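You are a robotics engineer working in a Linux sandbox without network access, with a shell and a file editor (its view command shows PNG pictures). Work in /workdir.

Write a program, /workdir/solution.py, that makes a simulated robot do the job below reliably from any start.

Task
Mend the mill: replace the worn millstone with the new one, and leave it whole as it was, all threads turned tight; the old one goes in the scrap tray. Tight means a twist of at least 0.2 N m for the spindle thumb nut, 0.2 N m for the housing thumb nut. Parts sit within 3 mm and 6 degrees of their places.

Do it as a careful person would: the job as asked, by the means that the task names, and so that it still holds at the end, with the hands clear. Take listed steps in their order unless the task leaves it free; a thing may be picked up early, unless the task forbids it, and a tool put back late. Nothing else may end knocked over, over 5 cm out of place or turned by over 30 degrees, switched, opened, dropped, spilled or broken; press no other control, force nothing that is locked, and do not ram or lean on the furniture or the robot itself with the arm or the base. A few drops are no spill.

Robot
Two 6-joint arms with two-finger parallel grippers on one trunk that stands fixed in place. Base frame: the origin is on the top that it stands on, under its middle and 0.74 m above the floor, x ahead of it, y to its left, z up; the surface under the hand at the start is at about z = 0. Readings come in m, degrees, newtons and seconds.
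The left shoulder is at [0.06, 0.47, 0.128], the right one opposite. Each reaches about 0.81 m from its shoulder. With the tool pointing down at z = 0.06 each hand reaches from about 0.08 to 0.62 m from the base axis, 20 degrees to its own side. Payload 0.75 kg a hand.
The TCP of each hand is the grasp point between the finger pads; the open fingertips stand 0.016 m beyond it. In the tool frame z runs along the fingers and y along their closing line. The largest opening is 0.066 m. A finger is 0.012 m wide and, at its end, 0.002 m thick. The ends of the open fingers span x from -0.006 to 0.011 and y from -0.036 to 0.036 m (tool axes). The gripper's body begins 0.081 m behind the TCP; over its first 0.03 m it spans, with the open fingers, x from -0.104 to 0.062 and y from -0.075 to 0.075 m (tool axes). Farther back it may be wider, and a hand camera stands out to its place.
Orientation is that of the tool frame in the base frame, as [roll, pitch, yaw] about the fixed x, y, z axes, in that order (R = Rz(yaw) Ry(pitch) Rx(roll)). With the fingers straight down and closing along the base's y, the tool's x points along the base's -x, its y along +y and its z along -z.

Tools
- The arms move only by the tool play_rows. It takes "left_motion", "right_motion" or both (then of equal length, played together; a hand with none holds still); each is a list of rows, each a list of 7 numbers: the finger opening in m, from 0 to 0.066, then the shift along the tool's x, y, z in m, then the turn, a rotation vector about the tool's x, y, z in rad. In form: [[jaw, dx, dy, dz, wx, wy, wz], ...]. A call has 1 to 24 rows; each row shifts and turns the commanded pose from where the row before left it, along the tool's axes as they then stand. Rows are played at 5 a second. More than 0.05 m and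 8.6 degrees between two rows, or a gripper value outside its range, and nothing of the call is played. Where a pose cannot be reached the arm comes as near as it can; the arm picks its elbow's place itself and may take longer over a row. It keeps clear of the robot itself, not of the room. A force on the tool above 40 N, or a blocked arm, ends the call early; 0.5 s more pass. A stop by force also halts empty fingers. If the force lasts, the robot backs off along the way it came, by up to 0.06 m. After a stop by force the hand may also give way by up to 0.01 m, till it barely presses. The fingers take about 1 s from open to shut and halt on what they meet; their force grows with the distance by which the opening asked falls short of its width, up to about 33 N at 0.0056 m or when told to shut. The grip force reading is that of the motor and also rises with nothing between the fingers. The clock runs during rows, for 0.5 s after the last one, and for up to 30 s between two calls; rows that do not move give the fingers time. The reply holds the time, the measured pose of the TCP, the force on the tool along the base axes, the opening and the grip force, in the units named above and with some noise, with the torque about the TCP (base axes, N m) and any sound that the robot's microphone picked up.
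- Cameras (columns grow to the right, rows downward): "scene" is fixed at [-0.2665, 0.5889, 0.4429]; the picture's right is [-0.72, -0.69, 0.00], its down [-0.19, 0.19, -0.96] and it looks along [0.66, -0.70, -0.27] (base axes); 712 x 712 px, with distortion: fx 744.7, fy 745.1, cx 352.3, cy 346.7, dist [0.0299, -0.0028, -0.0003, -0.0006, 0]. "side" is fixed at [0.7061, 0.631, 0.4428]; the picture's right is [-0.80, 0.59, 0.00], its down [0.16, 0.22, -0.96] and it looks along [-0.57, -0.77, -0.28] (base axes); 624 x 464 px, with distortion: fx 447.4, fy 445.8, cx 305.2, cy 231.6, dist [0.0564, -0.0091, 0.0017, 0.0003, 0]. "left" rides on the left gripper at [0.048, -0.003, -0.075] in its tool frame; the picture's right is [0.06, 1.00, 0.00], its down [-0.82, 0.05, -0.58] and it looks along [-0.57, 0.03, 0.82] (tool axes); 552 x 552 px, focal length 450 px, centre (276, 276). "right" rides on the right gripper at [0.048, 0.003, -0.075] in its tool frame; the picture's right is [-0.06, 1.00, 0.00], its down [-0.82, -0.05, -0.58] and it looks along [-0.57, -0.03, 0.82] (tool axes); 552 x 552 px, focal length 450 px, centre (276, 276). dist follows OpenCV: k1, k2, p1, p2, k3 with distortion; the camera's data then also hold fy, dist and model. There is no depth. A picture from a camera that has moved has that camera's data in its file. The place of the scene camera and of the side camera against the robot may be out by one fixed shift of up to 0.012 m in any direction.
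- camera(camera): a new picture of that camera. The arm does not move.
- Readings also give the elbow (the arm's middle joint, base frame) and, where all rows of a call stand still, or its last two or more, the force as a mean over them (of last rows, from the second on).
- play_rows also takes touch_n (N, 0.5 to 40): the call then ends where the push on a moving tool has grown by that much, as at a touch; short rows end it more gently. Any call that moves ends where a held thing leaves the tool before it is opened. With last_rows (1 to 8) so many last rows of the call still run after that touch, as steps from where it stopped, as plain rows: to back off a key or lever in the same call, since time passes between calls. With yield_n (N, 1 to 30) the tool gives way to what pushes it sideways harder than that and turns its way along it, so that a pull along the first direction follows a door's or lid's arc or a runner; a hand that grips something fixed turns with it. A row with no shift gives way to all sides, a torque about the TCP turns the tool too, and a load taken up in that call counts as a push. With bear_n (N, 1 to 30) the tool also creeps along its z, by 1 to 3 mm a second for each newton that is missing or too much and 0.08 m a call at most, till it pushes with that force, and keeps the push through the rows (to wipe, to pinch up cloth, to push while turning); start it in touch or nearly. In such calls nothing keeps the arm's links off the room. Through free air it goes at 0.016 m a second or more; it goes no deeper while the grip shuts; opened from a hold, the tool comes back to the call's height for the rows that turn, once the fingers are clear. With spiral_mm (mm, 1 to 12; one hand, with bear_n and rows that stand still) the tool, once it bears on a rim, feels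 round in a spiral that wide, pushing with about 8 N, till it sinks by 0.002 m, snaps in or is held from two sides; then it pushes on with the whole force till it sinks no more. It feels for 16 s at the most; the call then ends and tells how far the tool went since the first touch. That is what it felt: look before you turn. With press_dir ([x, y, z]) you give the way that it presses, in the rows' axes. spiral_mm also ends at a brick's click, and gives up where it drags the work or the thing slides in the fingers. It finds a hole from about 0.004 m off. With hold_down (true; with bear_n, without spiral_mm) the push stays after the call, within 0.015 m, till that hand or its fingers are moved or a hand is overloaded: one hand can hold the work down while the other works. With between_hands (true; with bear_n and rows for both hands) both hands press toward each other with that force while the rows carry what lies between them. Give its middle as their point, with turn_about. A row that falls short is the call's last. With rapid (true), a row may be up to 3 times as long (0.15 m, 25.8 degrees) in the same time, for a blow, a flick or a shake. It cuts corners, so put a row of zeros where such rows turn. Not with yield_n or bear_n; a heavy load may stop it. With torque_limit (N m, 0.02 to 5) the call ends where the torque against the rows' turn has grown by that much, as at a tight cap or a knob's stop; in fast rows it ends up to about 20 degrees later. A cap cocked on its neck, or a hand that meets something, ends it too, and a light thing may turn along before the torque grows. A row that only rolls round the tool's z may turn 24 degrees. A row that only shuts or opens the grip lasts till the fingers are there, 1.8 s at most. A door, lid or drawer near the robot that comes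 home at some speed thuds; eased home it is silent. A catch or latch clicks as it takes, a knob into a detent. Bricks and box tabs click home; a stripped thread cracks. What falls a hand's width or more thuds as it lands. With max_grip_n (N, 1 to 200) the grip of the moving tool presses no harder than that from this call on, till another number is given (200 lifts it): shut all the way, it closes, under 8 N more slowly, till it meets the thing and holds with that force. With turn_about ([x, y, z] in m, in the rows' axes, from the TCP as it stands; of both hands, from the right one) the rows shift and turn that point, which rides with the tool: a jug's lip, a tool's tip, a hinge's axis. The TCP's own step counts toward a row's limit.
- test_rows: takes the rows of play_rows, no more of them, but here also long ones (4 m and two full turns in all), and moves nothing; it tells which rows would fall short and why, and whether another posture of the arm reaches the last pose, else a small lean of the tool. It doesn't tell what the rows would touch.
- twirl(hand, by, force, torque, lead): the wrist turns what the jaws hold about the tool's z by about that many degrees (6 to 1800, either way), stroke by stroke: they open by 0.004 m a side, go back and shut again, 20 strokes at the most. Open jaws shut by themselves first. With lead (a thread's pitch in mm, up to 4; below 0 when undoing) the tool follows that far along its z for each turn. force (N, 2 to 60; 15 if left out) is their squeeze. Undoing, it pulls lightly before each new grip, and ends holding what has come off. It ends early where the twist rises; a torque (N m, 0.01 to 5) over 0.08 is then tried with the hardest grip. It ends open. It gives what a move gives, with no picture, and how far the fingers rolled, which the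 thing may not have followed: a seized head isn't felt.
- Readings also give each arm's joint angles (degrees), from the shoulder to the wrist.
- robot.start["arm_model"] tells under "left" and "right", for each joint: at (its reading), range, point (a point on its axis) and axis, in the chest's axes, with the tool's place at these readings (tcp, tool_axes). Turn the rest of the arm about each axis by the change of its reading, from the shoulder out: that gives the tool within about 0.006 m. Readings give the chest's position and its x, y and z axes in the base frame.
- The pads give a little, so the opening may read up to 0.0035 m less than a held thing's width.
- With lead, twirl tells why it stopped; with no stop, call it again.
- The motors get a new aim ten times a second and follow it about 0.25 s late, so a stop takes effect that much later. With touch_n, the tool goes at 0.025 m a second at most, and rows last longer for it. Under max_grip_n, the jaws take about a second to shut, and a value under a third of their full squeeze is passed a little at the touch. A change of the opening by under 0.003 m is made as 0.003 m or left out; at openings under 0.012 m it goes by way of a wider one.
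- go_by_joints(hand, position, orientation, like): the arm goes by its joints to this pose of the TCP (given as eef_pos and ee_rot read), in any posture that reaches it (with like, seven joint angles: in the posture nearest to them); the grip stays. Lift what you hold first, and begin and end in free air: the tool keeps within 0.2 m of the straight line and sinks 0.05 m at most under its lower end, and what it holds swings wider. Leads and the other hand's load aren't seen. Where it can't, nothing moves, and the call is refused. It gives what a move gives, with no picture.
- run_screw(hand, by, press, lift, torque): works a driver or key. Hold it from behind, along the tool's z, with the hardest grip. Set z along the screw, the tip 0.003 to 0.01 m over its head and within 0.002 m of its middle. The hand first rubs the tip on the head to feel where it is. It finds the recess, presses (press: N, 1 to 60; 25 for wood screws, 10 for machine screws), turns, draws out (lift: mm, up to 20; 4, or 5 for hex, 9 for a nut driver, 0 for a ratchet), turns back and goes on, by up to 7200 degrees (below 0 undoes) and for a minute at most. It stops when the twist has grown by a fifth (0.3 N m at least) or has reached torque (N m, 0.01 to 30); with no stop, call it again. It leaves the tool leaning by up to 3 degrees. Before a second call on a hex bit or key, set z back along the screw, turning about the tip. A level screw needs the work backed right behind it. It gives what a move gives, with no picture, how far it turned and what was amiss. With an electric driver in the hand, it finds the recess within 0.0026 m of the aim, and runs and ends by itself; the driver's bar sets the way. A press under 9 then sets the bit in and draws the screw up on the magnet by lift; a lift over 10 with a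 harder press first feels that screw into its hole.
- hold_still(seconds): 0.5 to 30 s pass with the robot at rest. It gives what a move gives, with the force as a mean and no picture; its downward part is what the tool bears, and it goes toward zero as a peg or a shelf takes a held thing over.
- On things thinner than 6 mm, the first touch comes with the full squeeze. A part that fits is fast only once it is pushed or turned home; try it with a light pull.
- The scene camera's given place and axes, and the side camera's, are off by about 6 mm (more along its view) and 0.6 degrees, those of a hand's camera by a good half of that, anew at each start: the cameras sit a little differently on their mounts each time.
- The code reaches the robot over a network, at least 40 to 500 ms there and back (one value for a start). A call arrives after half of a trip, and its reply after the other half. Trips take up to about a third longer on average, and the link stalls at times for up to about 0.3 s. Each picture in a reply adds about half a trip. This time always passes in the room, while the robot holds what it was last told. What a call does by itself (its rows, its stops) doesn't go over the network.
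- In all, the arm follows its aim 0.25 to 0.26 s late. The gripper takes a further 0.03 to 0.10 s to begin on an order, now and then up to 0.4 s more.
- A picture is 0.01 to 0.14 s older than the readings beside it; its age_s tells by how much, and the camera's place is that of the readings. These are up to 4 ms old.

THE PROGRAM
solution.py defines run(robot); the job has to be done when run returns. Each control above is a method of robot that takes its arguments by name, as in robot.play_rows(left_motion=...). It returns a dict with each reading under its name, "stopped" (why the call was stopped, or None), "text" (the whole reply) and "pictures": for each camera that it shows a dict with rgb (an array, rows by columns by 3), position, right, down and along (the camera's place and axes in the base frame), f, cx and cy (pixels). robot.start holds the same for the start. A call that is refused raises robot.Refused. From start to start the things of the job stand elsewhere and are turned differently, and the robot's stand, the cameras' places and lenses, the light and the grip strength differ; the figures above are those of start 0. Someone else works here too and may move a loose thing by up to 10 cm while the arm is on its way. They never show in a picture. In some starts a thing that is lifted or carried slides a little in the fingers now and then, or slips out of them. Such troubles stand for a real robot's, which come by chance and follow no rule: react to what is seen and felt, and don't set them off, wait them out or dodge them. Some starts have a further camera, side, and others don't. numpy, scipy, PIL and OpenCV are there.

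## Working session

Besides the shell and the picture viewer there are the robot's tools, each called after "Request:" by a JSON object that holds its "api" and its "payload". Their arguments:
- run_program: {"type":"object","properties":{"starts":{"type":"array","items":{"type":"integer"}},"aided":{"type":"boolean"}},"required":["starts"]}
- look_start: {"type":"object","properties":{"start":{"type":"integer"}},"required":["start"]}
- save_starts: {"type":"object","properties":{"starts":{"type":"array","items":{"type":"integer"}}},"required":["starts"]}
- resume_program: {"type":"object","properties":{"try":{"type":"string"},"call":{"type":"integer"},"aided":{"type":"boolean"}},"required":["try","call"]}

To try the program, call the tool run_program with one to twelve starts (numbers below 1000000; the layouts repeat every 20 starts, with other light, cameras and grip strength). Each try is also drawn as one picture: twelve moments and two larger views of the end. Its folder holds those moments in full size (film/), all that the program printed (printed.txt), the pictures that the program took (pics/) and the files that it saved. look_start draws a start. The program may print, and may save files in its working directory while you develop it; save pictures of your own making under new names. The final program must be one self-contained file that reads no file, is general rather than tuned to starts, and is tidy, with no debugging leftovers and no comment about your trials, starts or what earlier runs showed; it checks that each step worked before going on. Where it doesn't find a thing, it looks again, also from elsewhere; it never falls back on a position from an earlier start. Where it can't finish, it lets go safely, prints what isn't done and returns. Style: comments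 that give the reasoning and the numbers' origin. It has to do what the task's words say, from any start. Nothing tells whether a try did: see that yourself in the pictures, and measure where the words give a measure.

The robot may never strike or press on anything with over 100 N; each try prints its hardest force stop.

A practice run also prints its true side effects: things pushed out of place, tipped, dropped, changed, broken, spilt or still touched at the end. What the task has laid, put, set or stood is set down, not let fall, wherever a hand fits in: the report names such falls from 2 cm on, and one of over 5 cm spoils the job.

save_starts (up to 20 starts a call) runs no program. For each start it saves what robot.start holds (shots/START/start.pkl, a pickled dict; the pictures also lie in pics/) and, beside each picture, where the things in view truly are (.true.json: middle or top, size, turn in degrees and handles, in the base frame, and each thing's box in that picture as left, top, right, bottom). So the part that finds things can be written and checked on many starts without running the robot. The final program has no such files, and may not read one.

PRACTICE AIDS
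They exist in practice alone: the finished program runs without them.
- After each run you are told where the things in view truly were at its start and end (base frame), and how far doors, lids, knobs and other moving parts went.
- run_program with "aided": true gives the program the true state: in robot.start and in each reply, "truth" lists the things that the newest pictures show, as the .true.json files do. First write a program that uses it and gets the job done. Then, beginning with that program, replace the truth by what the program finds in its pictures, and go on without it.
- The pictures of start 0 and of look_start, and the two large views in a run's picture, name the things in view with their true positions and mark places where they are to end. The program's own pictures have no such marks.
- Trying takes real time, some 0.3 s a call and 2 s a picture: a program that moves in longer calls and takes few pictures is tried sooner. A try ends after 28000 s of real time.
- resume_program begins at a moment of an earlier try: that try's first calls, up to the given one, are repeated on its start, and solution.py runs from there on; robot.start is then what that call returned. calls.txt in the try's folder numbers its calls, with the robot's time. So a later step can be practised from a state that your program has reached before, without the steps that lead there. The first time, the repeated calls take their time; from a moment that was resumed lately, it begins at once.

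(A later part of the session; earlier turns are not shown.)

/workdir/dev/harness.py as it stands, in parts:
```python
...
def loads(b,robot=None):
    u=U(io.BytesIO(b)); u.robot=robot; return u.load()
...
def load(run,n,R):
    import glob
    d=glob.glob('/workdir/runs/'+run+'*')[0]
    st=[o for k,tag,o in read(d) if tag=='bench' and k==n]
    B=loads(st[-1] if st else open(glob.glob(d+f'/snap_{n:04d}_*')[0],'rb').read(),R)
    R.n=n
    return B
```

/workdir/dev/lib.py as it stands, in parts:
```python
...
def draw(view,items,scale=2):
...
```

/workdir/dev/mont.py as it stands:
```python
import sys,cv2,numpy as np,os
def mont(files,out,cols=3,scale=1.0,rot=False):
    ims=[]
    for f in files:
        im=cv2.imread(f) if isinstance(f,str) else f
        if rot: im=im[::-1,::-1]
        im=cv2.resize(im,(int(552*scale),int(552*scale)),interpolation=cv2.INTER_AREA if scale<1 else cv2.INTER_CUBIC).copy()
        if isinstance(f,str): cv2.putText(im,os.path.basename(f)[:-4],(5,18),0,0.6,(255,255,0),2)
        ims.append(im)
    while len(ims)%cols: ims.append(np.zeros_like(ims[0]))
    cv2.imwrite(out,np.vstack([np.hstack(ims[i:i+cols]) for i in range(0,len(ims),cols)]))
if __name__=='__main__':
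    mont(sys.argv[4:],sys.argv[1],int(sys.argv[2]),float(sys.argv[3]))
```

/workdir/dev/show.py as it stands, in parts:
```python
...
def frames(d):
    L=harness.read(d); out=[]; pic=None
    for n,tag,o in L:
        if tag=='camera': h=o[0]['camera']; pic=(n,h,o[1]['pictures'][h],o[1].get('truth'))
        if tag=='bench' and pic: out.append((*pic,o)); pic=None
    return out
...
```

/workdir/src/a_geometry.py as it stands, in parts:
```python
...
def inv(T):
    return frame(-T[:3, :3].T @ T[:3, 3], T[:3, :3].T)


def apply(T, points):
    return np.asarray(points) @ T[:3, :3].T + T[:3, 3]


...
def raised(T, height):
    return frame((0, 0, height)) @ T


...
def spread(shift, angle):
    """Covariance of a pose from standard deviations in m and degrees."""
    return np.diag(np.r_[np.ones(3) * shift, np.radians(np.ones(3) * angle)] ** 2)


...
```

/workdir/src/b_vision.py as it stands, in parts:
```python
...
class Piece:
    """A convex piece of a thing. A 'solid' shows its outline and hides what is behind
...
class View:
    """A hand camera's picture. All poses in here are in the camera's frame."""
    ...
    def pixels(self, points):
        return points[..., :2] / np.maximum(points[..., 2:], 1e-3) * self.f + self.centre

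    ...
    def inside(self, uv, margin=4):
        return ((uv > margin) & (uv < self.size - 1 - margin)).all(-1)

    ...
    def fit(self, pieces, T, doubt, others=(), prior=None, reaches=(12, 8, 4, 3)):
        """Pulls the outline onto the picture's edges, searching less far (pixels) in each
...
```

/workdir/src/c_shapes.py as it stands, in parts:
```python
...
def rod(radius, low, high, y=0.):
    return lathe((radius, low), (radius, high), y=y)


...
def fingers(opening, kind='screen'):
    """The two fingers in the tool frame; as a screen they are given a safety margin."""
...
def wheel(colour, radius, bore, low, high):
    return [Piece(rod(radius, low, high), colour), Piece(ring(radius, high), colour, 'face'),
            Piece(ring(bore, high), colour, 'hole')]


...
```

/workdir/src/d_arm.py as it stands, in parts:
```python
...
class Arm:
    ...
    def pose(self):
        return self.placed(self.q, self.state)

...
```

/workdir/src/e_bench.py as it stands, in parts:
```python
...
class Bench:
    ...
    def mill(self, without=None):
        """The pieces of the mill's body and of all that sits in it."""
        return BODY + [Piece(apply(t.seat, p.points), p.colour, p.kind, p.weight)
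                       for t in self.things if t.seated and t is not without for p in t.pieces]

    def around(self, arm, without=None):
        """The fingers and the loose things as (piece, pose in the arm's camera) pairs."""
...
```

View /workdir/runs/009_start0/film.png

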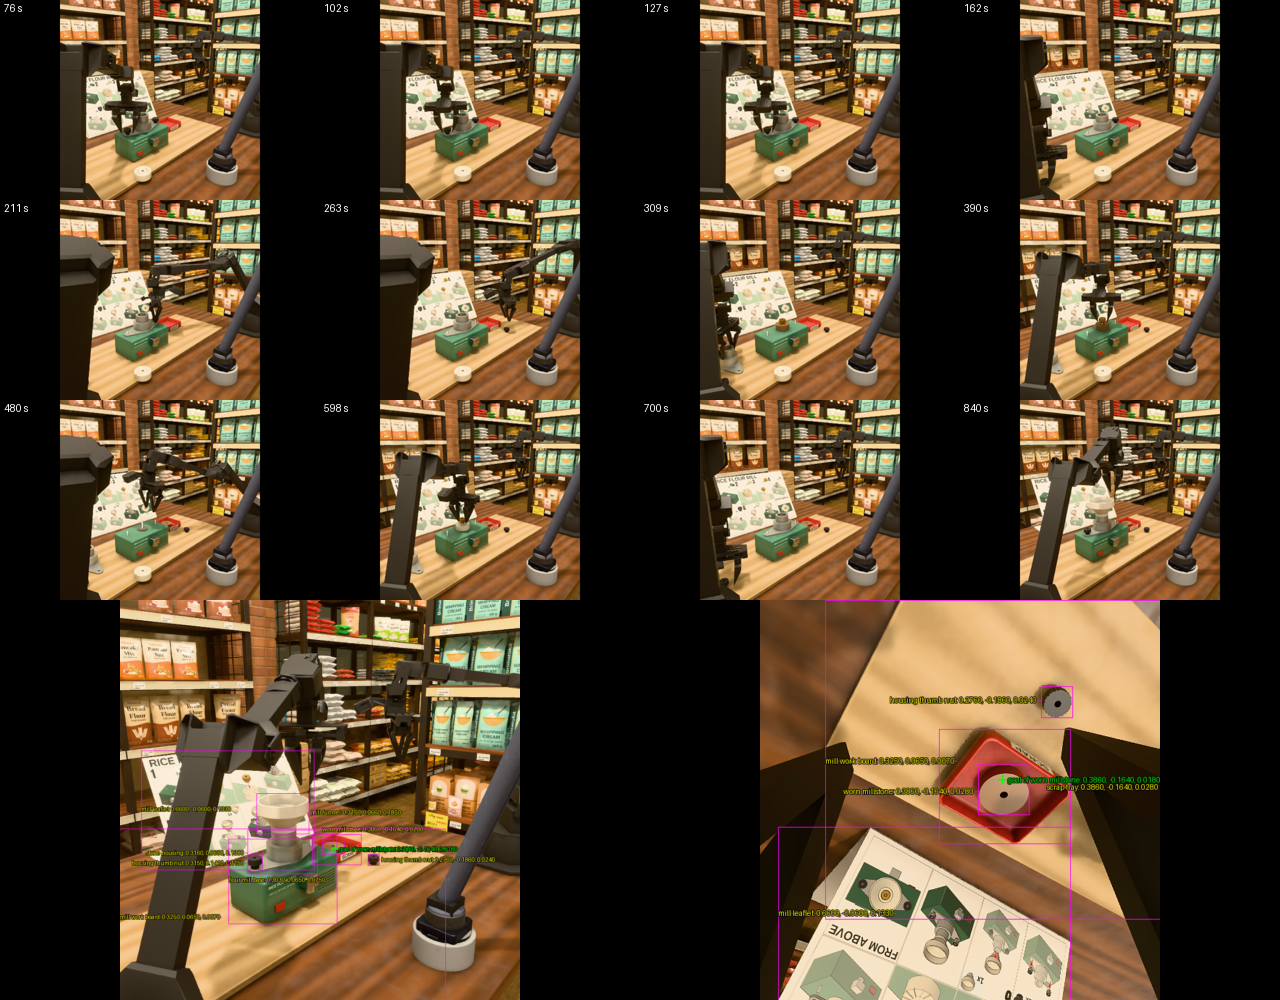

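```bash
cd /workdir/dev; cat show.py lib.py xc.py x3.py; python3 show.py 009 1.0 3 284 286 231 238 304 353
```

```text
"usage: show.py run scale cols [call numbers]"
from lib import *
import harness
harness.G.update(globals())
def frames(d):
    L=harness.read(d); out=[]; pic=None
    for n,tag,o in L:
        if tag=='camera': h=o[0]['camera']; pic=(n,h,o[1]['pictures'][h],o[1].get('truth'))
        if tag=='bench' and pic: out.append((*pic,o)); pic=None
    return out
def overlay(n,h,pic,truth,st,scale=2):
    B=harness.loads(st); a=getattr(B,h); v=View(pic); W=inv(a.pose@a.camera)
    items=[(B.mill(),W,B.around(a))]
    for t in B.things:
        if not t.seated and t.pose is not None: items.append((t.pieces,W@B.where(t),B.around(a,t)+[(p,W) for p in B.mill()]))
    im=draw(v,items,scale); cv2.putText(im,f'{n} {h}',(8,44),0,1.5,(255,255,0),3); return im
if __name__=='__main__':
    d=glob.glob('/workdir/runs/'+sys.argv[1]+'*')[0]; want=[int(x) for x in sys.argv[4:]]
    mont([overlay(*f) for f in frames(d) if not want or f[0] in want],'/workdir/dev/m.png',int(sys.argv[3]),float(sys.argv[2]))
import sys,pickle,glob,os
sys.path.insert(0,'/workdir/dev')
import build
exec(compile(build.text(),'all','exec'))
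from mont import mont
np.set_printoptions(linewidth=200,suppress=True,precision=2)
def draw(view,items,scale=2):
    "items: (pieces,T,others)"
    im=cv2.resize(view.rgb[:,:,::-1],None,fx=scale,fy=scale,interpolation=cv2.INTER_CUBIC)
    for pieces,T,others in items:
        P,N,E,W=view.edges(pieces,T,others)
        if not len(P): continue
        uv=view.pixels(apply(T,P)); at,s=view.crossings(uv,N,E,3); good=((s>0)&(np.abs(at)<1.5)).any(1)
        for p,g in zip(uv,good):
            cv2.circle(im,tuple(int(round(x)) for x in ((p+.5)*scale-.5)*16),int(0.8*scale*16),(255,255,0) if g else (255,0,255),-1,cv2.LINE_AA,4)
    return im
import sys,traceback
sys.path.insert(0,'/workdir/dev')
import harness
def err(a,T):
    d=gap(a.pose,T); return np.r_[d[:3]*1e3,np.degrees(d[3:])]
def tr(B,key): return [(t['centre'],t['yaw'],t['tilt']) for t in B.robot.truth or [] if key in t['name']]
def look(B,a,tag='',key=None):
    v=B.picture(a); p=a.pose; ok=B.sight_mill(a,v); B.robot.say('look',a.hand,tag,ok,err(a,p),tr(B,key) if key else ''); B.robot.state('bench',B); return v
def go(B,a,*G,n=1,**k):
    for i in range(n):
        s=a.go(*(G if i==0 else G[-1:]),**k); B.robot.say('go',a.hand,G[-1][:3,3]*1e3,'err',err(a,G[-1]),'F',a.reply[a.hand+'_contact_force'],a.opening,s)
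        if np.abs(err(a,G[-1])).max()>12: raise Trouble('far off')
def rest(B,a): go(B,a,raised(a.pose,max(0,0.27-a.pose[2,3])),downward((-0.03,a.side*0.36,0.27),a.bearing((-0.03,a.side*0.36))))
def over(a,p,lean=0.): return downward(p,a.bearing(p),lean)
def park(B,a,t,xy,high,yaw=None):
    T=frame((*xy,BOARD)); H=B.where(t)
    tool=T@spin(heading(H)+(a.bearing(xy)-a.bearing(a.pose[:3,3]) if yaw is None else yaw))@inv(t.pose)
    go(B,a,raised(a.pose,high-a.pose[2,3]),raised(tool,high-tool[2,3]),raised(tool,0.03)); look(B,a,'carry')
    go(B,a,raised(tool,0.01)); go(B,a,raised(tool,-0.002),step=0.005,loaded=True)
    a.grip(min(OPEN,a.opening+0.025)); t.pose=a.pose@t.pose; t.holder=a.held=None
    go(B,a,raised(a.pose,0.06)); look(B,a,'parked',t.name.split()[-1])
def taken(B,a,t):
    t.pose=inv(a.pose)@t.seat; t.holder=a; a.held=t; t.seated=False; B.robot.say('holds',t.name,a.opening,a.reply[a.hand+'_finger_force'],t.pose[:3,3]*1e3)
def rollsign(a): return np.sign(a.chain.axes[5]@a.chain.tool[:3,2])
def roll_to(a,deg,per=24,**k):
    d=np.radians(deg)-rollsign(a)*a.aim[5]; n=int(abs(d)/np.radians(per-0.1))+1
    a.aim=a.aim.copy(); a.aim[5]+=rollsign(a)*d
    s=a.play([[0,0,0,0,0,d/n]]*n,**k)
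    if s: a.lose_aim()
    return s
def st(B,a,tag):
    p=a.pose; B.robot.say(tag,p[:3,3]*1e3,'tilt',np.degrees(p[:2,2]),'roll',round(np.degrees(rollsign(a)*a.q[5]),1),'F',a.reply[a.hand+'_contact_force'],'M',a.reply[a.hand+'_moment'],a.opening,a.reply[a.hand+'_finger_force'])
def upright(a,xy,z):
    return downward((*xy,z),heading(a.pose@np.diag([-1.,1,-1,1])))
def rolls(a,deg,per=24):
    d=np.radians(deg)-rollsign(a)*a.aim[5]; n=int(abs(d)/np.radians(per-0.05))+1
    a.aim=a.aim.copy(); a.aim[5]+=rollsign(a)*d
    return [[0,0,0,0,0,d/n]]*n
def jrows(a,*parts,**k):
    rows=[]
    for jaw,rs in parts:
        a.jaw=jaw; rows+=[[float(jaw)]+[float(x) for x in r] for r in rs]
    a.note(a.robot.play_rows(**{a.hand+'_motion':rows},**k))
    if a.reply['stopped']: a.lose_aim()
    return a.reply['stopped']
Z=[[0]*6]
def unscrew(B,a,t,z,blind,approach=True):
    xy=t.seat[:2,3]; T=over(a,(*xy,z))
    if approach:
        a.jaw=0.042
        go(B,a,raised(a.pose,max(0,0.21-a.pose[2,3])),raised(T,0.21-z),raised(T,0.035)); look(B,a,'nut')
        go(B,a,T,step=0.01)
    for k in range(14):
        jrows(a,(0.036,Z+rolls(a,165)))
        if k==0 or np.abs(err(a,upright(a,xy,z+0.0005*k))[:3]/(1.5,1.5,3)).max()>1: go(B,a,upright(a,xy,z+0.0005*k),step=0.01)
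        jrows(a,(0,Z+rolls(a,-165))); st(B,a,'turned'); z2=a.pose[2,3]
        if a.opening<0.02: raise Trouble('empty')
        if k<blind: continue
        go(B,a,raised(a.pose,0.0045),step=0.005,loaded=True); rise=a.pose[2,3]-z2
        if rise>0.002: break
        go(B,a,raised(a.pose,-0.0003),step=0.01,loaded=True)
    else: raise Trouble('not off')
    B.robot.say('strokes',k+1)
    taken(B,a,t); t.pose=inv(upright(a,xy,z2))@raised(t.seat,0.006)
    go(B,a,raised(a.pose,0.008),step=0.005,loaded=True); look(B,a,'off','nut')
    go(B,a,raised(a.pose,0.025),step=0.01); look(B,a,'lifted','nut'); roll_to(a,0)
def views(B,a,key,target=(0,0,0.11)):
    for p,lean in(((-0.05,a.side*0.13,0.16),0.5),((-0.01,a.side*0.03,0.19),0.1)):
        go(B,a,raised(a.pose,max(0,0.2-a.pose[2,3])),downward(p,np.arctan2(target[1]-p[1],target[0]-p[0]),lean)); look(B,a,'view',key)
def run(robot):
    R=harness.Rob(robot,globals())
    try:
        B=harness.load('005',37,R); a=B.left; o=B.right
        unscrew(B,a,B.nuts[0],0.127,5,False); park(B,a,B.nuts[0],(-0.04,0.28),0.18); rest(B,a)
        unscrew(B,o,B.nuts[1],0.127,5); park(B,o,B.nuts[1],(-0.04,-0.25),0.18); rest(B,o)
        a.jaw=OPEN; views(B,a,'housing'); t=B.housing
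        T=over(a,(0,0,0.155)); go(B,a,raised(T,0.04)); look(B,a); go(B,a,T,step=0.01); a.grip(0); taken(B,a,t); look(B,a,'gripped','housing')
        go(B,a,raised(a.pose,0.012),step=0.004,loaded=True); look(B,a,'lift1','housing')
        go(B,a,raised(T,0.06),step=0.01); look(B,a,'lift2','housing')
        go(B,o,over(o,(-0.08,-0.2,0.15),0.7)); look(B,o,'side view','housing'); rest(B,o)
        park(B,a,t,(0.065,0.21),0.22,np.pi/2)
        a.jaw=OPEN; views(B,a,'nut')
        unscrew(B,a,B.spindle_nut,0.143,2); park(B,a,B.spindle_nut,(-0.04,0.36),0.2); rest(B,a)
        o.jaw=OPEN; views(B,o,'stone'); t=B.worn
        T=over(o,(0,0,0.122),0.3); go(B,o,raised(T,0.05)); look(B,o); go(B,o,raised(T,0.03)); go(B,o,T,step=0.01); o.grip(0); taken(B,o,t); look(B,o,'gripped','stone')
        go(B,o,raised(o.pose,0.012),step=0.004,loaded=True); look(B,o,'lift1','stone')
        go(B,o,raised(T,0.05),step=0.01); look(B,o,'lift2','stone')
        tool=frame((0.07,-0.23,0.018))@spin(np.radians(-25))@inv(t.pose)
        go(B,o,raised(tool,0.15),raised(tool,0.05)); look(B,o,'tray','stone'); go(B,o,raised(tool,0.01)); go(B,o,raised(tool,-0.002),step=0.005,loaded=True)
        o.grip(OPEN); t.pose=o.pose@t.pose; t.holder=o.held=None; go(B,o,raised(o.pose,0.08)); look(B,o,'tray','stone'); 
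        views(B,o,'base'); rest(B,o); a.jaw=OPEN; views(B,a,'base')
        go(B,a,over(a,(-0.136,0.126,0.2)),over(a,(-0.136,0.126,0.08))); look(B,a,'new','stone')
    except Exception: traceback.print_exc()
```

View /workdir/dev/m.png

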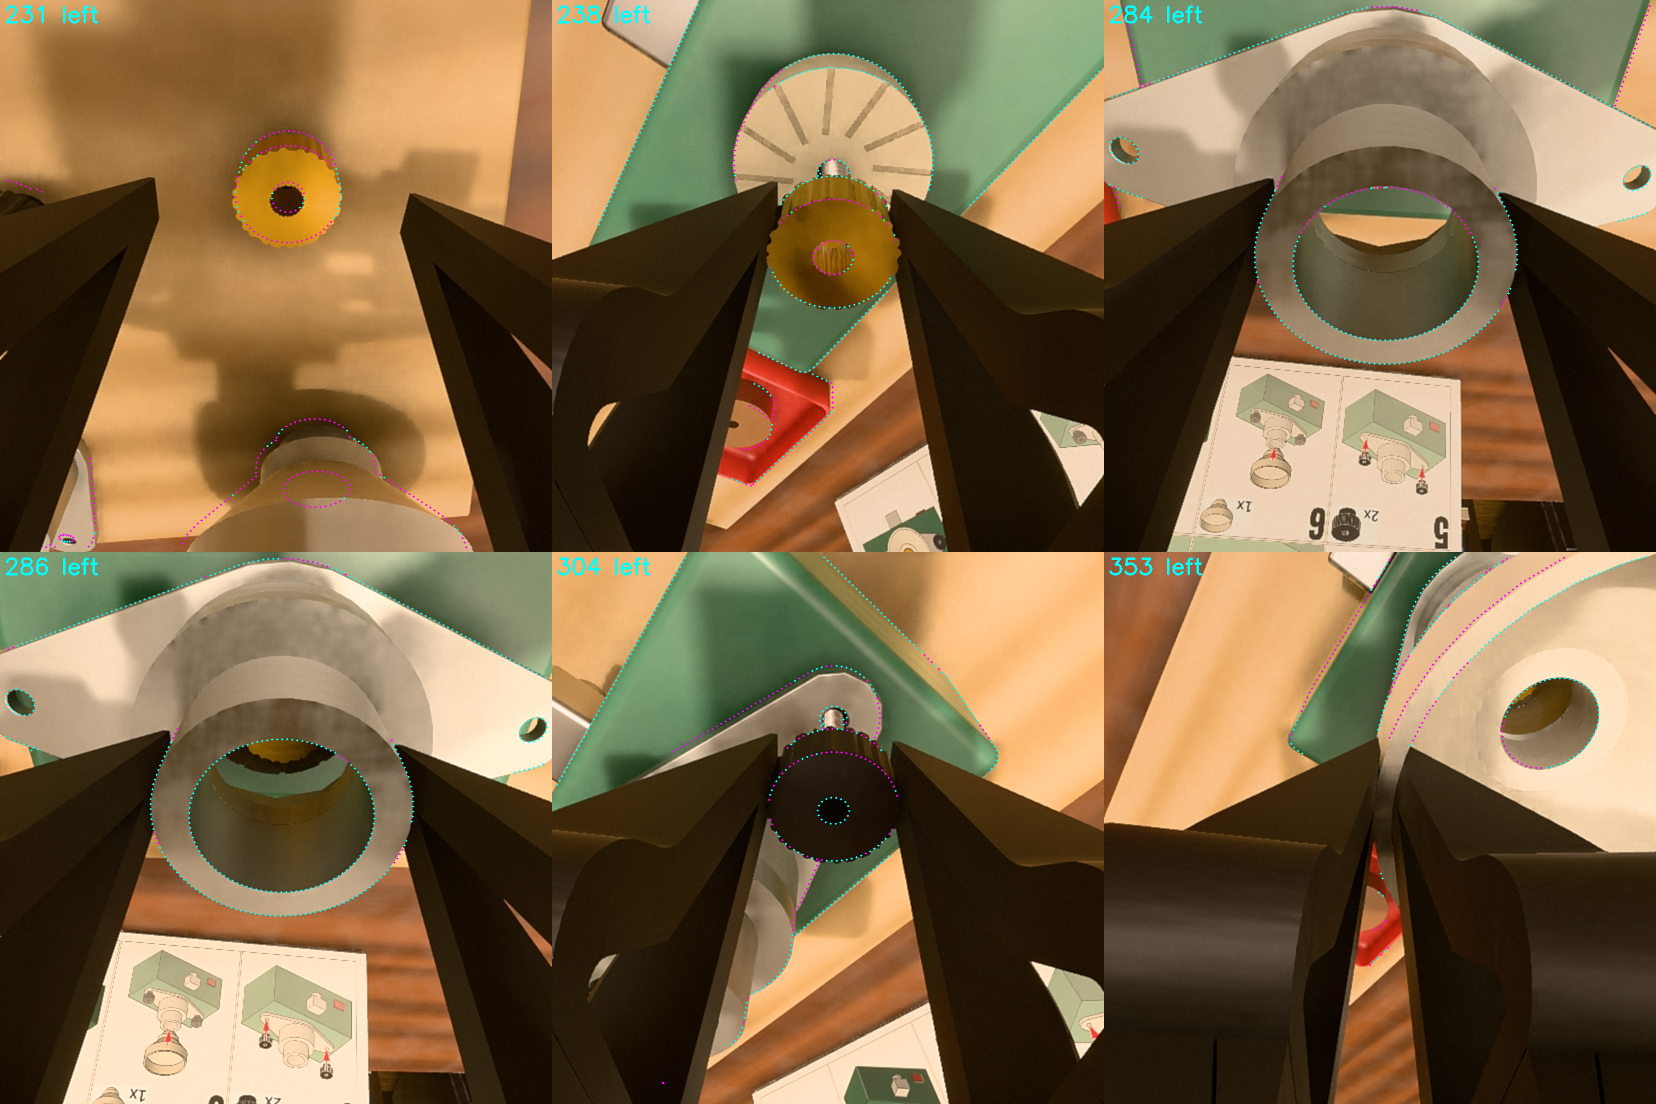

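```bash
cd /workdir/dev; cat t10.py x1.py fake.py; python3 - <<'E'
import pickle,glob,json,numpy as np
for s in range(20):
    S=pickle.load(open(f'/workdir/shots/{s}/start.pkl','rb'))
    th={}
    for f in glob.glob(f'/workdir/shots/{s}/pics/*.true.json'):
        d=json.load(open(f))
        for t in (d if isinstance(d,list) else d.get('things',[])): th[t['name']]=t
    print(s,S['left_eef_pos'],S['right_eef_pos'],S['left_ee_rot'][2],S['right_ee_rot'][2],[(k[:5],v.get('centre'),v.get('yaw'),v.get('tilt')) for k,v in th.items() if 'new' in k or 'base' in k or 'tray' in k])
E
```

```text
from lib import *
import time
out=[]
for st in (0,2,9,15):
    L=pickle.load(open(f'/workdir/runs/003_start{st}/log.pkl','rb')); S=L[0][4]; M=frame(L[0][2])
    class R:
        start=S
        def camera(camera): return R.pic
    B=Bench(R)
    for a in B.arms:
        first=True
        for i,(k,hh,p,Rm,r) in enumerate(L):
            if k!='pic' or hh!=a.hand: continue
            a.note(L[i-1][4]); R.pic=r; t=time.time(); v=B.picture(a); p0=a.pose
            ok=B.search_mill(a,v) if first else B.sight_mill(a,v)
            if first: print(st,a.hand,'search',ok,a.camera_fits,inv(a.base)[:3,3]*1e3,np.degrees(heading(a.base)),round(time.time()-t,2)); out.append(draw(v,[(B.mill(),inv(a.pose@a.camera),B.around(a)),(fingers(a.opening,'solid'),inv(a.camera),())]))
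            else: d=gap(a.pose,p0); print('   ',ok,d[:3]*1e3,np.degrees(d[3:]),round(time.time()-t,2))
            first=first and not ok
        print(np.degrees(a.state[:6]),a.camera[:3,3]*1e3)
mont(out,'/workdir/dev/m.png',4,0.9)
import sys,traceback
sys.path.insert(0,'/workdir/dev')
import harness
def err(a,T):
    d=gap(a.pose,T); return np.r_[d[:3]*1e3,np.degrees(d[3:])]
def look(B,a,tag=''):
    v=B.picture(a); p=a.pose; ok=B.sight_mill(a,v); B.robot.say('look',a.hand,tag,ok,err(a,p)); B.robot.state('bench',B); return v
def go(B,a,*G,n=1,**k):
    for i in range(n):
        s=a.go(*(G if i==0 else G[-1:]),**k); B.robot.say('go',a.hand,G[-1][:3,3]*1e3,'err',err(a,G[-1]),a.drag,a.reply[a.hand+'_contact_force'],a.opening,s)
def rest(B,a): go(B,a,raised(a.pose,max(0,0.27-a.pose[2,3])),downward((-0.03,a.side*0.36,0.27),a.bearing((-0.03,a.side*0.36))))
def over(a,p,lean=0.): return downward(p,a.bearing(p),lean)
def park(B,a,t,xy,high):
    T=frame((*xy,BOARD)); tool=T@spin(a.bearing(xy)-a.bearing(a.pose[:3,3]))@inv(t.pose)
    go(B,a,raised(a.pose,high-a.pose[2,3]),raised(tool,high-tool[2,3]),raised(tool,0.03)); look(B,a,'carry')
    go(B,a,raised(tool,0.01)); go(B,a,raised(tool,-0.002),step=0.005,loaded=True)
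    a.grip(min(OPEN,a.opening+0.025)); t.pose=a.pose@t.pose; t.holder=a.held=None
    go(B,a,raised(a.pose,0.06)); look(B,a,'parked')
def taken(B,a,t):
    t.pose=inv(a.pose)@t.seat; t.holder=a; a.held=t; t.seated=False; B.robot.say('holds',t.name,a.opening,a.reply[a.hand+'_finger_force'],t.pose[:3,3]*1e3)
def unscrew(B,a,t,z,high):
    T=over(a,t.seat[:3,3]*(1,1,0)+(0,0,z)); a.jaw=0.042
    go(B,a,raised(a.pose,max(0,high-a.pose[2,3])),raised(T,high-z),raised(T,0.04)); look(B,a,'nut')
    go(B,a,raised(T,0.025),n=2); go(B,a,T,n=2,step=0.01); look(B,a,'at nut')
    for k in range(3):
        p=a.pose
        a.note(B.robot.twirl(hand=a.hand,by=-1800,force=25,lead=-1.0)); a.lose_aim()
        B.robot.say('twirled',err(a,p),a.opening,a.reply[a.hand+'_finger_force'],np.degrees(a.q))
        look(B,a,'twirled')
        if a.reply[a.hand+'_finger_force']>3 and a.opening<0.029: break
    a.grip(0); taken(B,a,t); t.pose=inv(T)@t.seat
    go(B,a,raised(a.pose,0.04),step=0.01); look(B,a,'lifted')
    go(B,a,over(a,a.pose[:3,3]))
def run(robot):
    R=harness.Rob(robot,globals())
    try:
        B=Bench(R)
        for a in B.arms:
            p=(0.24,a.side*0.2,0.33); a.go(downward(p,a.bearing(p)))
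            v=B.picture(a); R.say('search',B.search_mill(a,v),a.camera_fits,inv(a.base)[:3,3])
            go(B,a,over(a,(-0.04,a.side*0.14,0.25))); look(B,a)
            rest(B,a)
        R.snap('survey',B)
        a=B.left; o=B.right; t=B.funnel
        yaw=a.bearing((0,0)); p=np.array([np.sin(yaw),-np.cos(yaw),0])*0.0484+(0,0,0.218)
        T=downward(p,yaw); go(B,a,raised(T,0.05)); look(B,a); a.jaw=0.03
        go(B,a,raised(T,0.03),n=2); go(B,a,T,step=0.01,n=2); a.grip(0); taken(B,a,t); look(B,a,'gripped')
        go(B,a,raised(a.pose,0.04),step=0.01); look(B,a,'lifted')
        go(B,o,over(o,(-0.08,-0.2,0.17),0.6)); look(B,o,'side view'); rest(B,o)
        park(B,a,t,(0.09,0.35),0.26); R.snap('funnel',B)
        unscrew(B,a,B.nuts[0],0.127,0.2); R.snap('nut0off',B); park(B,a,B.nuts[0],(-0.02,0.28),0.18); rest(B,a); R.snap('nut0',B)
    except Exception: traceback.print_exc()
"A kinematic stand-in for catching plain bugs before a run: pictures are taken from a log."
import sys,os,pickle,importlib.util,numpy as np
sys.path.insert(0,'/workdir/dev'); import harness
os.makedirs('/tmp/fake',exist_ok=True); os.chdir('/tmp/fake')
g={'__name__':'sol'}; exec(compile(open('/workdir/solution.py').read(),'/workdir/solution.py','exec'),g)
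L=harness.read(g['glob_one'](sys.argv[1])); n=int(sys.argv[2])
last=[o[1] for k,t,o in L if t=='play_rows' and k<=n][-1]; pic=[o[1] for k,t,o in L if t=='camera' and k<=n][-1]
class F:
    start=last; Refused=RuntimeError; n=0
    def play_rows(s,**k):
        s.n+=1
        if s.n>40: raise SystemExit
        return last
    def camera(s,camera): return {**pic,'pictures':{camera:list(pic['pictures'].values())[0]}}
g['run'](F()); print(open('log.txt').read()[:3000])
0 [0.2821, 0.2146, 0.3717] [0.3, -0.4694, 0.3238] 179.8 -179.9 [('new m', [0.179, 0.191, 0.024], -160.0, 0), ('scrap', [0.385, -0.165, 0.028], -90.0, 0), ('flour', [0.304, 0.065, 0.075], -90.0, 0)]
1 [0.2934, 0.1989, 0.3708] [0.2997, -0.4697, 0.3239] 179.8 180.0 [('new m', [0.178, 0.249, 0.024], -13.0, 0), ('flour', [0.304, 0.065, 0.075], -90.0, 0), ('scrap', [0.385, -0.165, 0.028], -90.0, 0)]
2 [0.3, 0.469, 0.3237] [0.3001, -0.469, 0.3234] -179.9 -179.5 [('new m', [0.25, 0.251, 0.024], 134.0, 0), ('scrap', [0.385, -0.265, 0.028], -90.0, 0)]
3 [0.2998, 0.469, 0.3235] [0.3002, -0.4694, 0.3238] -179.9 -179.7 [('new m', [0.23, 0.212, 0.024], 96.0, 0), ('scrap', [0.385, -0.265, 0.028], -90.0, 0)]
4 [0.3, 0.4699, 0.3235] [0.2526, -0.1408, 0.3707] 179.7 -179.7 [('new m', [0.226, 0.201, 0.024], -179.0, 0), ('scrap', [0.385, -0.265, 0.028], -90.0, 0), ('flour', [0.303, -0.035, 0.075], -90.0, 0)]
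5 [0.2999, 0.4696, 0.3236] [0.3, -0.1874, 0.3713] 179.9 -179.7 [('new m', [0.193, 0.195, 0.024], 131.0, 0), ('scrap', [0.385, -0.265, 0.028], -90.0, 0), ('flour', [0.303, -0.035, 0.075], -90.0, 0)]
6 [0.3028, 0.1847, 0.3711] [0.3, -0.4704, 0.3236] 179.9 180.0 [('new m', [0.187, 0.218, 0.024], -104.0, 0), ('scrap', [0.385, -0.165, 0.028], -90.0, 0), ('flour', [0.304, 0.065, 0.075], -90.0, 0)]
7 [0.3002, 0.4684, 0.3238] [0.3002, -0.4709, 0.3238] 180.0 -179.9 [('new m', [0.247, 0.263, 0.024], -138.0, 0), ('scrap', [0.385, -0.265, 0.028], -90.0, 0)]
8 [0.3002, 0.4707, 0.3232] [0.3002, -0.4695, 0.3234] 179.9 -179.6 [('new m', [0.231, 0.247, 0.024], 178.0, 0), ('scrap', [0.385, -0.265, 0.028], -90.0, 0)]
9 [0.2857, 0.2102, 0.3715] [0.3002, -0.4693, 0.3237] 179.9 -179.7 [('new m', [0.249, 0.216, 0.024], 149.0, 0), ('scrap', [0.385, -0.165, 0.028], -90.0, 0), ('flour', [0.304, 0.065, 0.075], -90.0, 0)]
10 [0.3001, 0.4696, 0.3235] [0.3, -0.4707, 0.3232] -180.0 -179.9 [('new m', [0.251, 0.243, 0.024], -135.0, 0), ('scrap', [0.385, -0.265, 0.028], -90.0, 0)]
11 [0.3014, 0.1876, 0.371] [0.3, -0.4694, 0.3235] 179.9 -180.0 [('new m', [0.208, 0.234, 0.024], 91.0, 0), ('scrap', [0.385, -0.165, 0.028], -90.0, 0), ('flour', [0.304, 0.065, 0.075], -90.0, 0)]
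12 [0.2505, 0.1458, 0.3709] [0.3001, -0.47, 0.3238] 179.8 180.0 [('new m', [0.184, 0.246, 0.024], -35.0, 0), ('flour', [0.304, 0.065, 0.075], -90.0, 0), ('scrap', [0.385, -0.165, 0.028], -90.0, 0)]
13 [0.2999, 0.469, 0.3233] [0.3002, -0.4694, 0.3237] 180.0 179.9 [('new m', [0.216, 0.241, 0.024], -128.0, 0), ('scrap', [0.385, -0.265, 0.028], -90.0, 0)]
14 [0.2838, 0.2131, 0.3712] [0.2998, -0.4698, 0.3235] 179.9 -179.9 [('new m', [0.257, 0.236, 0.024], -116.0, 0), ('scrap', [0.385, -0.165, 0.028], -90.0, 0), ('flour', [0.304, 0.065, 0.075], -90.0, 0)]
15 [0.2996, 0.4703, 0.3232] [0.2497, -0.1469, 0.3711] 179.7 -179.8 [('new m', [0.198, 0.212, 0.024], -23.0, 0), ('scrap', [0.385, -0.265, 0.028], -90.0, 0), ('flour', [0.304, -0.035, 0.075], -90.0, 0)]
16 [0.3, 0.4693, 0.324] [0.2486, -0.147, 0.371] 179.9 -179.7 [('new m', [0.264, 0.255, 0.024], 131.0, 0), ('scrap', [0.385, -0.265, 0.028], -90.0, 0), ('flour', [0.303, -0.035, 0.075], -90.0, 0)]
17 [0.2731, 0.2263, 0.3713] [0.3002, -0.4701, 0.3239] 179.9 -179.7 [('new m', [0.229, 0.245, 0.024], 151.0, 0), ('scrap', [0.385, -0.165, 0.028], -90.0, 0), ('flour', [0.304, 0.065, 0.075], -90.0, 0)]
18 [0.2742, 0.2258, 0.371] [0.2998, -0.4704, 0.3233] 179.9 -179.7 [('new m', [0.231, 0.22, 0.024], -56.0, 0), ('scrap', [0.385, -0.165, 0.028], -90.0, 0), ('flour', [0.304, 0.065, 0.075], -90.0, 0)]
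19 [0.2964, 0.1955, 0.3715] [0.2998, -0.4703, 0.3235] 179.9 179.7 [('new m', [0.231, 0.23, 0.024], 88.0, 0), ('scrap', [0.385, -0.165, 0.028], -90.0, 0), ('flour', [0.304, 0.065, 0.075], -90.0, 0)]
```

```bash
cd /workdir/dev; cat ba2.py crop.py; cat > t13.py <<'E'
from show import *
d=glob.glob('/workdir/runs/009*')[0]
out=[]
for n,h,pic,truth,st in frames(d):
    if n not in(241,308,275,342,297,231): continue
    B=harness.loads(st); a=getattr(B,h); v=View(pic); W=inv(a.pose@a.camera)
    t=B.spindle_nut if n in(241,275,231) else B.nuts[0]
    T=raised(t.seat,t.rest if n in(241,308) else 0) if n not in(297,231) else t.pose
    im=draw(v,[(t.pieces,W@T,[(p,inv(a.camera)) for p in fingers(a.opening)]),(B.mill(t),W,[(p,W@T) for p in t.pieces])],4)
    u=(v.pixels(apply(W@T,(0,0,0.012)))*4).astype(int); im=np.pad(im,((400,400),(400,400),(0,0)))[u[1]+50:u[1]+750,u[0]+50:u[0]+750]
    im=(255*(im/255)**0.6).astype(np.uint8)
    cv2.putText(im,str(n),(8,44),0,1.5,(255,255,0),3); out.append(im)
mont(out,'m.png',3,0.85)
E
python3 t13.py
```

```text
from show import *
D=dict(bx=0.0545,by=0.0996,bz0=0.016,br=0.0066,fl=0.0222,spr=0.0039,str=0.003,stz=0.119,pr=0.0399,pe=0.0132,dr=0.0362,dz=0.0356,nr=0.0254,ni=0.0177,eh=0.004,
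 so=0.017,fz0=0.0217,fz1=0.0499,fr=0.0504,fi=0.0464,th=0.012,tz=0.024,hr=0.0077,hz=0.0092,kr=0.0132,kh=0.0032,shz=0.006,skr=0.0132,skh=0.004,sr=0.028,sh=0.0043,tx=0.05,ty=0.06,tr=0.01,tb=0.002)
def shapes(D):
    g=type('G',(),D)
    return dict(body=[Piece(block((-g.bx,-g.by,g.bz0),(g.bx,g.by,0.099),g.br),'green'),Piece(rod(g.fl,0.099,0.103),'steel'),Piece(lathe((g.spr,0.103),(g.spr,0.133),(0.0028,0.135)),'steel')]+[Piece(lathe((g.str,0.099),(g.str,g.stz-0.0015),(0.0022,g.stz),y=y),'steel') for y in(STUD,-STUD)],
    housing=[Piece(np.vstack([rod(g.pr,0,0.006),rod(g.pe,0,0.006,STUD),rod(g.pe,0,0.006,-STUD)]),'grey'),Piece(rod(g.dr,0.006,g.dz),'grey'),Piece(rod(g.nr,g.dz,0.062),'grey'),Piece(ring(g.ni,0.062),'grey','hole')]+[Piece(ring(g.eh,0.006,y),'grey','hole') for y in(STUD,-STUD)],
    funnel=[Piece(rod(g.so,0,0.012),'white'),Piece(rod(g.nr,0.012,g.fz0),'white'),Piece(lathe((g.nr,g.fz0),(g.fr,g.fz1),(g.fr,0.072)),'white'),Piece(ring(g.fr,0.072),'white','face'),Piece(ring(g.fi,0.072),'white','hole')],
    nut=[Piece(rod(g.hr,0,g.hz),'black'),Piece(rod(g.kr,g.hz,0.02),'black'),Piece(ring(g.kr,0.02),'black','face'),Piece(ring(g.kh,0.02),'black','hole')],
    snut=[Piece(rod(g.hr,0,g.shz),'brass'),Piece(rod(g.skr,g.shz,0.018),'brass'),Piece(ring(g.skr,0.018),'brass','face'),Piece(ring(g.skh,0.018),'brass','hole')],
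    worn=[Piece(rod(g.sr,0,0.02),'worn'),Piece(ring(g.sr,0.02),'worn','face'),Piece(ring(g.sh,0.02),'worn','hole')],
    tray=[Piece(np.vstack([block((-g.tx,-g.ty,0),(g.tx,g.ty,0.1),g.tr)*(1,1,0)+(0,0,0.028),block((-g.tx+g.tb,-g.ty+g.tb,0),(g.tx-g.tb,g.ty-g.tb,0.1),g.tr)*(1,1,0)]),'red')])
key={'funnel':'funnel','housing nut':'nut','housing':'housing','spindle nut':'snut','worn stone':'worn'}
items=[]
for d in('005_start0','008_start0'):
    for n,h,pic,truth,st in frames('/workdir/runs/'+d):
        if d[2]=='5' and n>39: continue
        B=harness.loads(st); a=getattr(B,h); v=View(pic); W=inv(a.pose@a.camera)
        parts=[('body',np.eye(4))]+[(key[t.name],t.seat) for t in B.things if t.seated]
        if n<186 or d[2]=='5': parts.append(('tray',frame((0.07,-0.23,0.014))))
        items.append(dict(v=v,T=W,parts=parts,others=B.around(a),n=n))
        if a.held and n not in(18,): items.append(dict(v=v,T=inv(a.camera)@a.held.pose,parts=[(key[a.held.name],np.eye(4))],others=B.around(a,a.held)+[(p,W) for p in B.mill()],n=-n))
def build(S,parts): return [Piece(apply(U,p.points),p.colour,p.kind) for k,U in parts for p in S[k]]
names=list(D)
for it_ in range(3):
    S=shapes(D); S2={k:shapes({**D,k:D[k]+1e-4}) for k in names}
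    H=np.eye(len(D))/0.002**2; b=np.zeros(len(D)); tot=[]
    for it in items:
        v=it['v']; pcs=build(S,it['parts']); doubt=spread(0.001,0.4) if it['n']>0 else spread(0.002,2)
        T,_,share,count=v.fit(pcs,it['T'],doubt,it['others'],reaches=(10,6,4,3) if it_==0 else (4,3))
        if share<0.4 or count<30: continue
        it['T']=T; tot.append(share); rows=[];res=[];ws=[]
        flat=[(k,U,j) for k,U in it['parts'] for j in range(len(S[k]))]
        P,N,E,Wt=v.edges([Piece(p.points,p.colour,p.kind,i+1) for i,p in enumerate(pcs)],T,it['others']); own=Wt.astype(int)-1
        X=apply(T,P); uv=v.pixels(X); at,s=v.crossings(uv,N,E,6); tr=np.sqrt(np.minimum(s/0.3,1))/(1+(at/(2 if it_ else 3))**2)**2; m=np.arange(len(P)),tr.argmax(1)
        push=(np.c_[N,-(N*X[:,:2]).sum(1)/X[:,2]]*v.f/X[:,2:])@T[:3,:3]; Jp=np.c_[push,np.cross(P,push)]; Jd=np.zeros((len(P),len(D)))
        for i,(k,U,j) in enumerate(flat):
            sel=own==i
            if not sel.any(): continue
            u0=(v.pixels(apply(T@U,S[k][j].points))@N[sel].T).max(0)
            for c,nm in enumerate(names):
                if not np.array_equal(S2[nm][k][j].points,S[k][j].points): Jd[sel,c]=((v.pixels(apply(T@U,S2[nm][k][j].points))@N[sel].T).max(0)-u0)/1e-4
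        w=tr[m]/2; r=at[m]; A=Jp.T@(Jp*w[:,None])+np.linalg.inv(doubt); C=Jp.T@(Jd*w[:,None])
        H+=Jd.T@(Jd*w[:,None])-C.T@np.linalg.solve(A,C); b+=Jd.T@(w*r)-C.T@np.linalg.solve(A,Jp.T@(w*r))
    x=np.linalg.solve(H,b); sd=np.sqrt(np.diag(np.linalg.inv(H)))
    for c,nm in enumerate(names): D[nm]+=x[c]
    print(len(tot),np.mean(tot))
print(' '.join(f'{nm}={D[nm]*1e3:.2f}({sd[c]*1e3:.2f})' for c,nm in enumerate(names)))
from show import *
def crop(f,p,half,size=400,fn=None):
    n,h,pic,truth,st=f; B=harness.loads(st); a=getattr(B,h); v=View(pic); W=inv(a.pose@a.camera)
    X=apply(W,p); c=v.pixels(X); r=half/X[2]*v.f; k=size/(2*r)
    M=np.array([[k,0,size/2-k*c[0]],[0,k,size/2-k*c[1]]])
    im=cv2.warpAffine(v.rgb[:,:,::-1].copy(),M,(size,size),flags=cv2.INTER_CUBIC)
    if fn is not None:
        for u in v.pixels(apply(W,fn)): cv2.circle(im,tuple(np.round((M@np.r_[u,1])*16).astype(int)),16,(255,255,0),-1,cv2.LINE_AA,4)
    cv2.putText(im,str(n),(4,18),0,0.6,(255,255,0),2)
    return im
if __name__=='__main__':
    F={f[0]:f for f in frames('/workdir/runs/008_start0')}; F.update({1000+f[0]:f for f in frames('/workdir/runs/005_start0')})
    stud=lambda y: lathe((0.003,0.099),(0.003,0.117),y=y)[::2]
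    sp=lathe((0.003,0.103),(0.003,0.135),(0.02,0.103))[::2]
    ims=[crop(F[199],(0,-STUD,0.11),0.016,fn=stud(-STUD)),crop(F[129],(0,STUD,0.11),0.016,fn=stud(STUD)),crop(F[199],(0,0,0.115),0.028,fn=sp),crop(F[206],(0,0,0.115),0.028,fn=sp),
      crop(F[186],(0,0,0.127),0.012,fn=lathe((0.004,0.123),(0.003,0.135))[::2]),crop(F[119],(0,0,0.13),0.03),crop(F[129],(0,0,0.13),0.03),crop(F[61],(0,STUD,0.11),0.012,fn=lathe((0.004,0.105),(0.003,0.117),y=STUD)[::2]),
      crop(F[1022],(0,0,0.185),0.04),crop(F[110],(0,-STUD,0.11),0.018,fn=lathe((0.004,0.105),(0.003,0.117),y=-STUD)[::2]),crop(F[110],(0,0,0.15),0.03,fn=lathe((0.0175,0.161),(0.0035,0.141))[::2]),crop(F[1022],(0,-STUD,0.115),0.02)]
    mont(ims,'m.png',4,400/552)
```

View /workdir/dev/m.png

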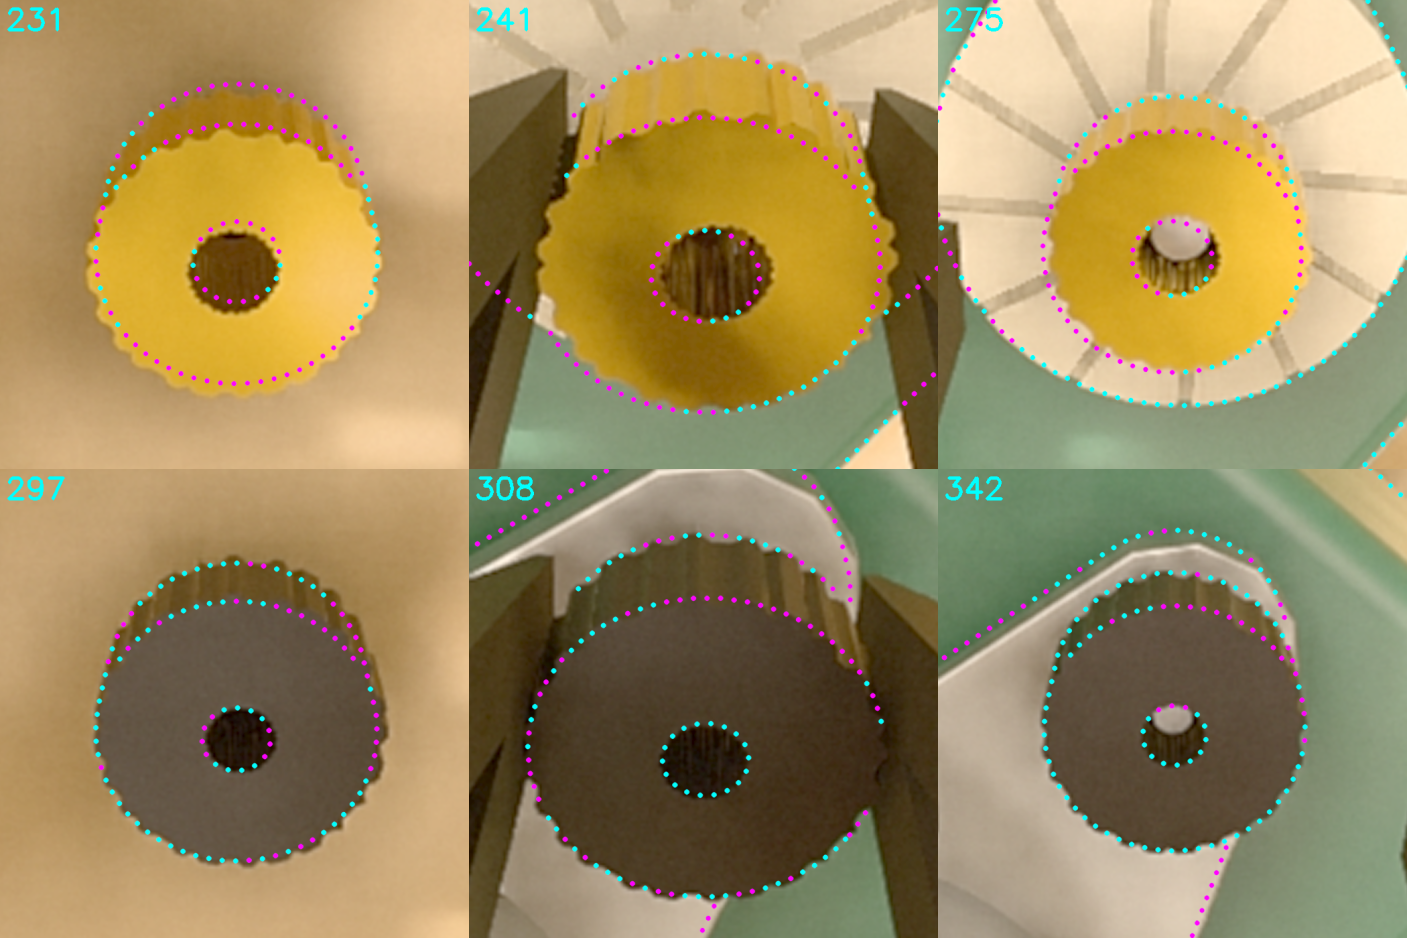

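```bash
cd /workdir/dev; cat > t14.py <<'E'
from show import *
def nut(r,b=0.0032): return [Piece(rod(0.0076, 0, 0.0092), 'black')] + wheel('black', r, b, 0.0092, 0.020)
def snut(r,b=0.0041): return [Piece(rod(0.0076, 0, 0.0068), 'brass')] + wheel('brass', r, b, 0.0068, 0.018)
for run in('009','008','005'):
  for n,h,pic,truth,st in frames(glob.glob('/workdir/runs/'+run+'*')[0]):
    B=harness.loads(st); a=getattr(B,h); v=View(pic); W=inv(a.pose@a.camera)
    for t in B.nuts+[B.spindle_nut]:
        if run=='009' and n in(241,308) and t.holder: T=raised(t.seat,0.006 if n==308 else 0.0075)
        elif t.seated: T=t.seat
        else: continue
        X=apply(W@T,(0,0,0.02))
        if X[2]>0.16 or not v.inside(v.pixels(X),60): continue
        res=[]
        for r in(0.0127,0.0129,0.01315):
            pcs=(snut if t is B.spindle_nut else nut)(r)
            U,_,sh,c=v.fit(pcs,W@T,spread(0.004,0.3),B.around(a,t)+[(p,W) for p in B.mill(t)])
            res.append(np.r_[(inv(W)@U-T)[:3,3]*1e3,sh])
        if c>30: print(run,n,h,t.name,round(X[2],3),*[np.round(x,1) for x in res])
E
python3 t14.py
```

```text
009 241 left spindle nut 0.09 [-0.1  1.6  1.6  0.8] [0.3 0.9 0.5 0.8] [ 0.8  0.3 -0.6  0.7]
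009 275 left spindle nut 0.121 [0.1 1.3 1.6 0.7] [0.3 0.8 0.5 0.7] [ 0.7  0.2 -1.1  0.7]
009 308 left housing nut 0.089 [-0.7  0.5  1.8  0.7] [-0.3  0.1  0.9  0.7] [ 0.5 -0.7 -1.   0.6]
009 342 left housing nut 0.121 [-1.   1.   3.1  0.8] [-0.6  0.5  1.8  0.8] [-0.2 -0.1  0.1  0.8]
008 72 right housing nut 0.119 [-0.6 -0.7  2.2  0.8] [-0.3 -0.2  0.8  0.9] [ 0.1  0.3 -0.6  0.8]
008 131 left spindle nut 0.146 [-0.8  2.4  3.2  0.9] [-0.5  1.7  2.1  0.9] [-0.1  0.6  0.5  0.9]
008 133 left spindle nut 0.122 [-0.8  1.1  3.   0.9] [-0.4  0.6  1.4  0.9] [ 0.  -0.  -0.4  0.9]
005 32 left housing nut 0.123 [-0.9  0.7  2.8  0.8] [-0.6  0.4  1.7  0.8] [-0.  -0.1  0.   0.8]
005 37 left housing nut 0.091 [-1.   1.   2.5  0.9] [-0.6  0.6  1.5  0.8] [-0.1  0.   0.4  0.8]
005 39 left housing nut 0.089 [ 1.  -1.3  2.2  1. ] [ 0.7 -0.8  1.4  1. ] [ 0.3 -0.2  0.5  0.9]
005 41 left housing nut 0.09 [ 0.7 -0.5  1.1  0.6] [ 0.4 -0.1  0.5  0.7] [ 0.1  0.4 -0.3  0.7]
```

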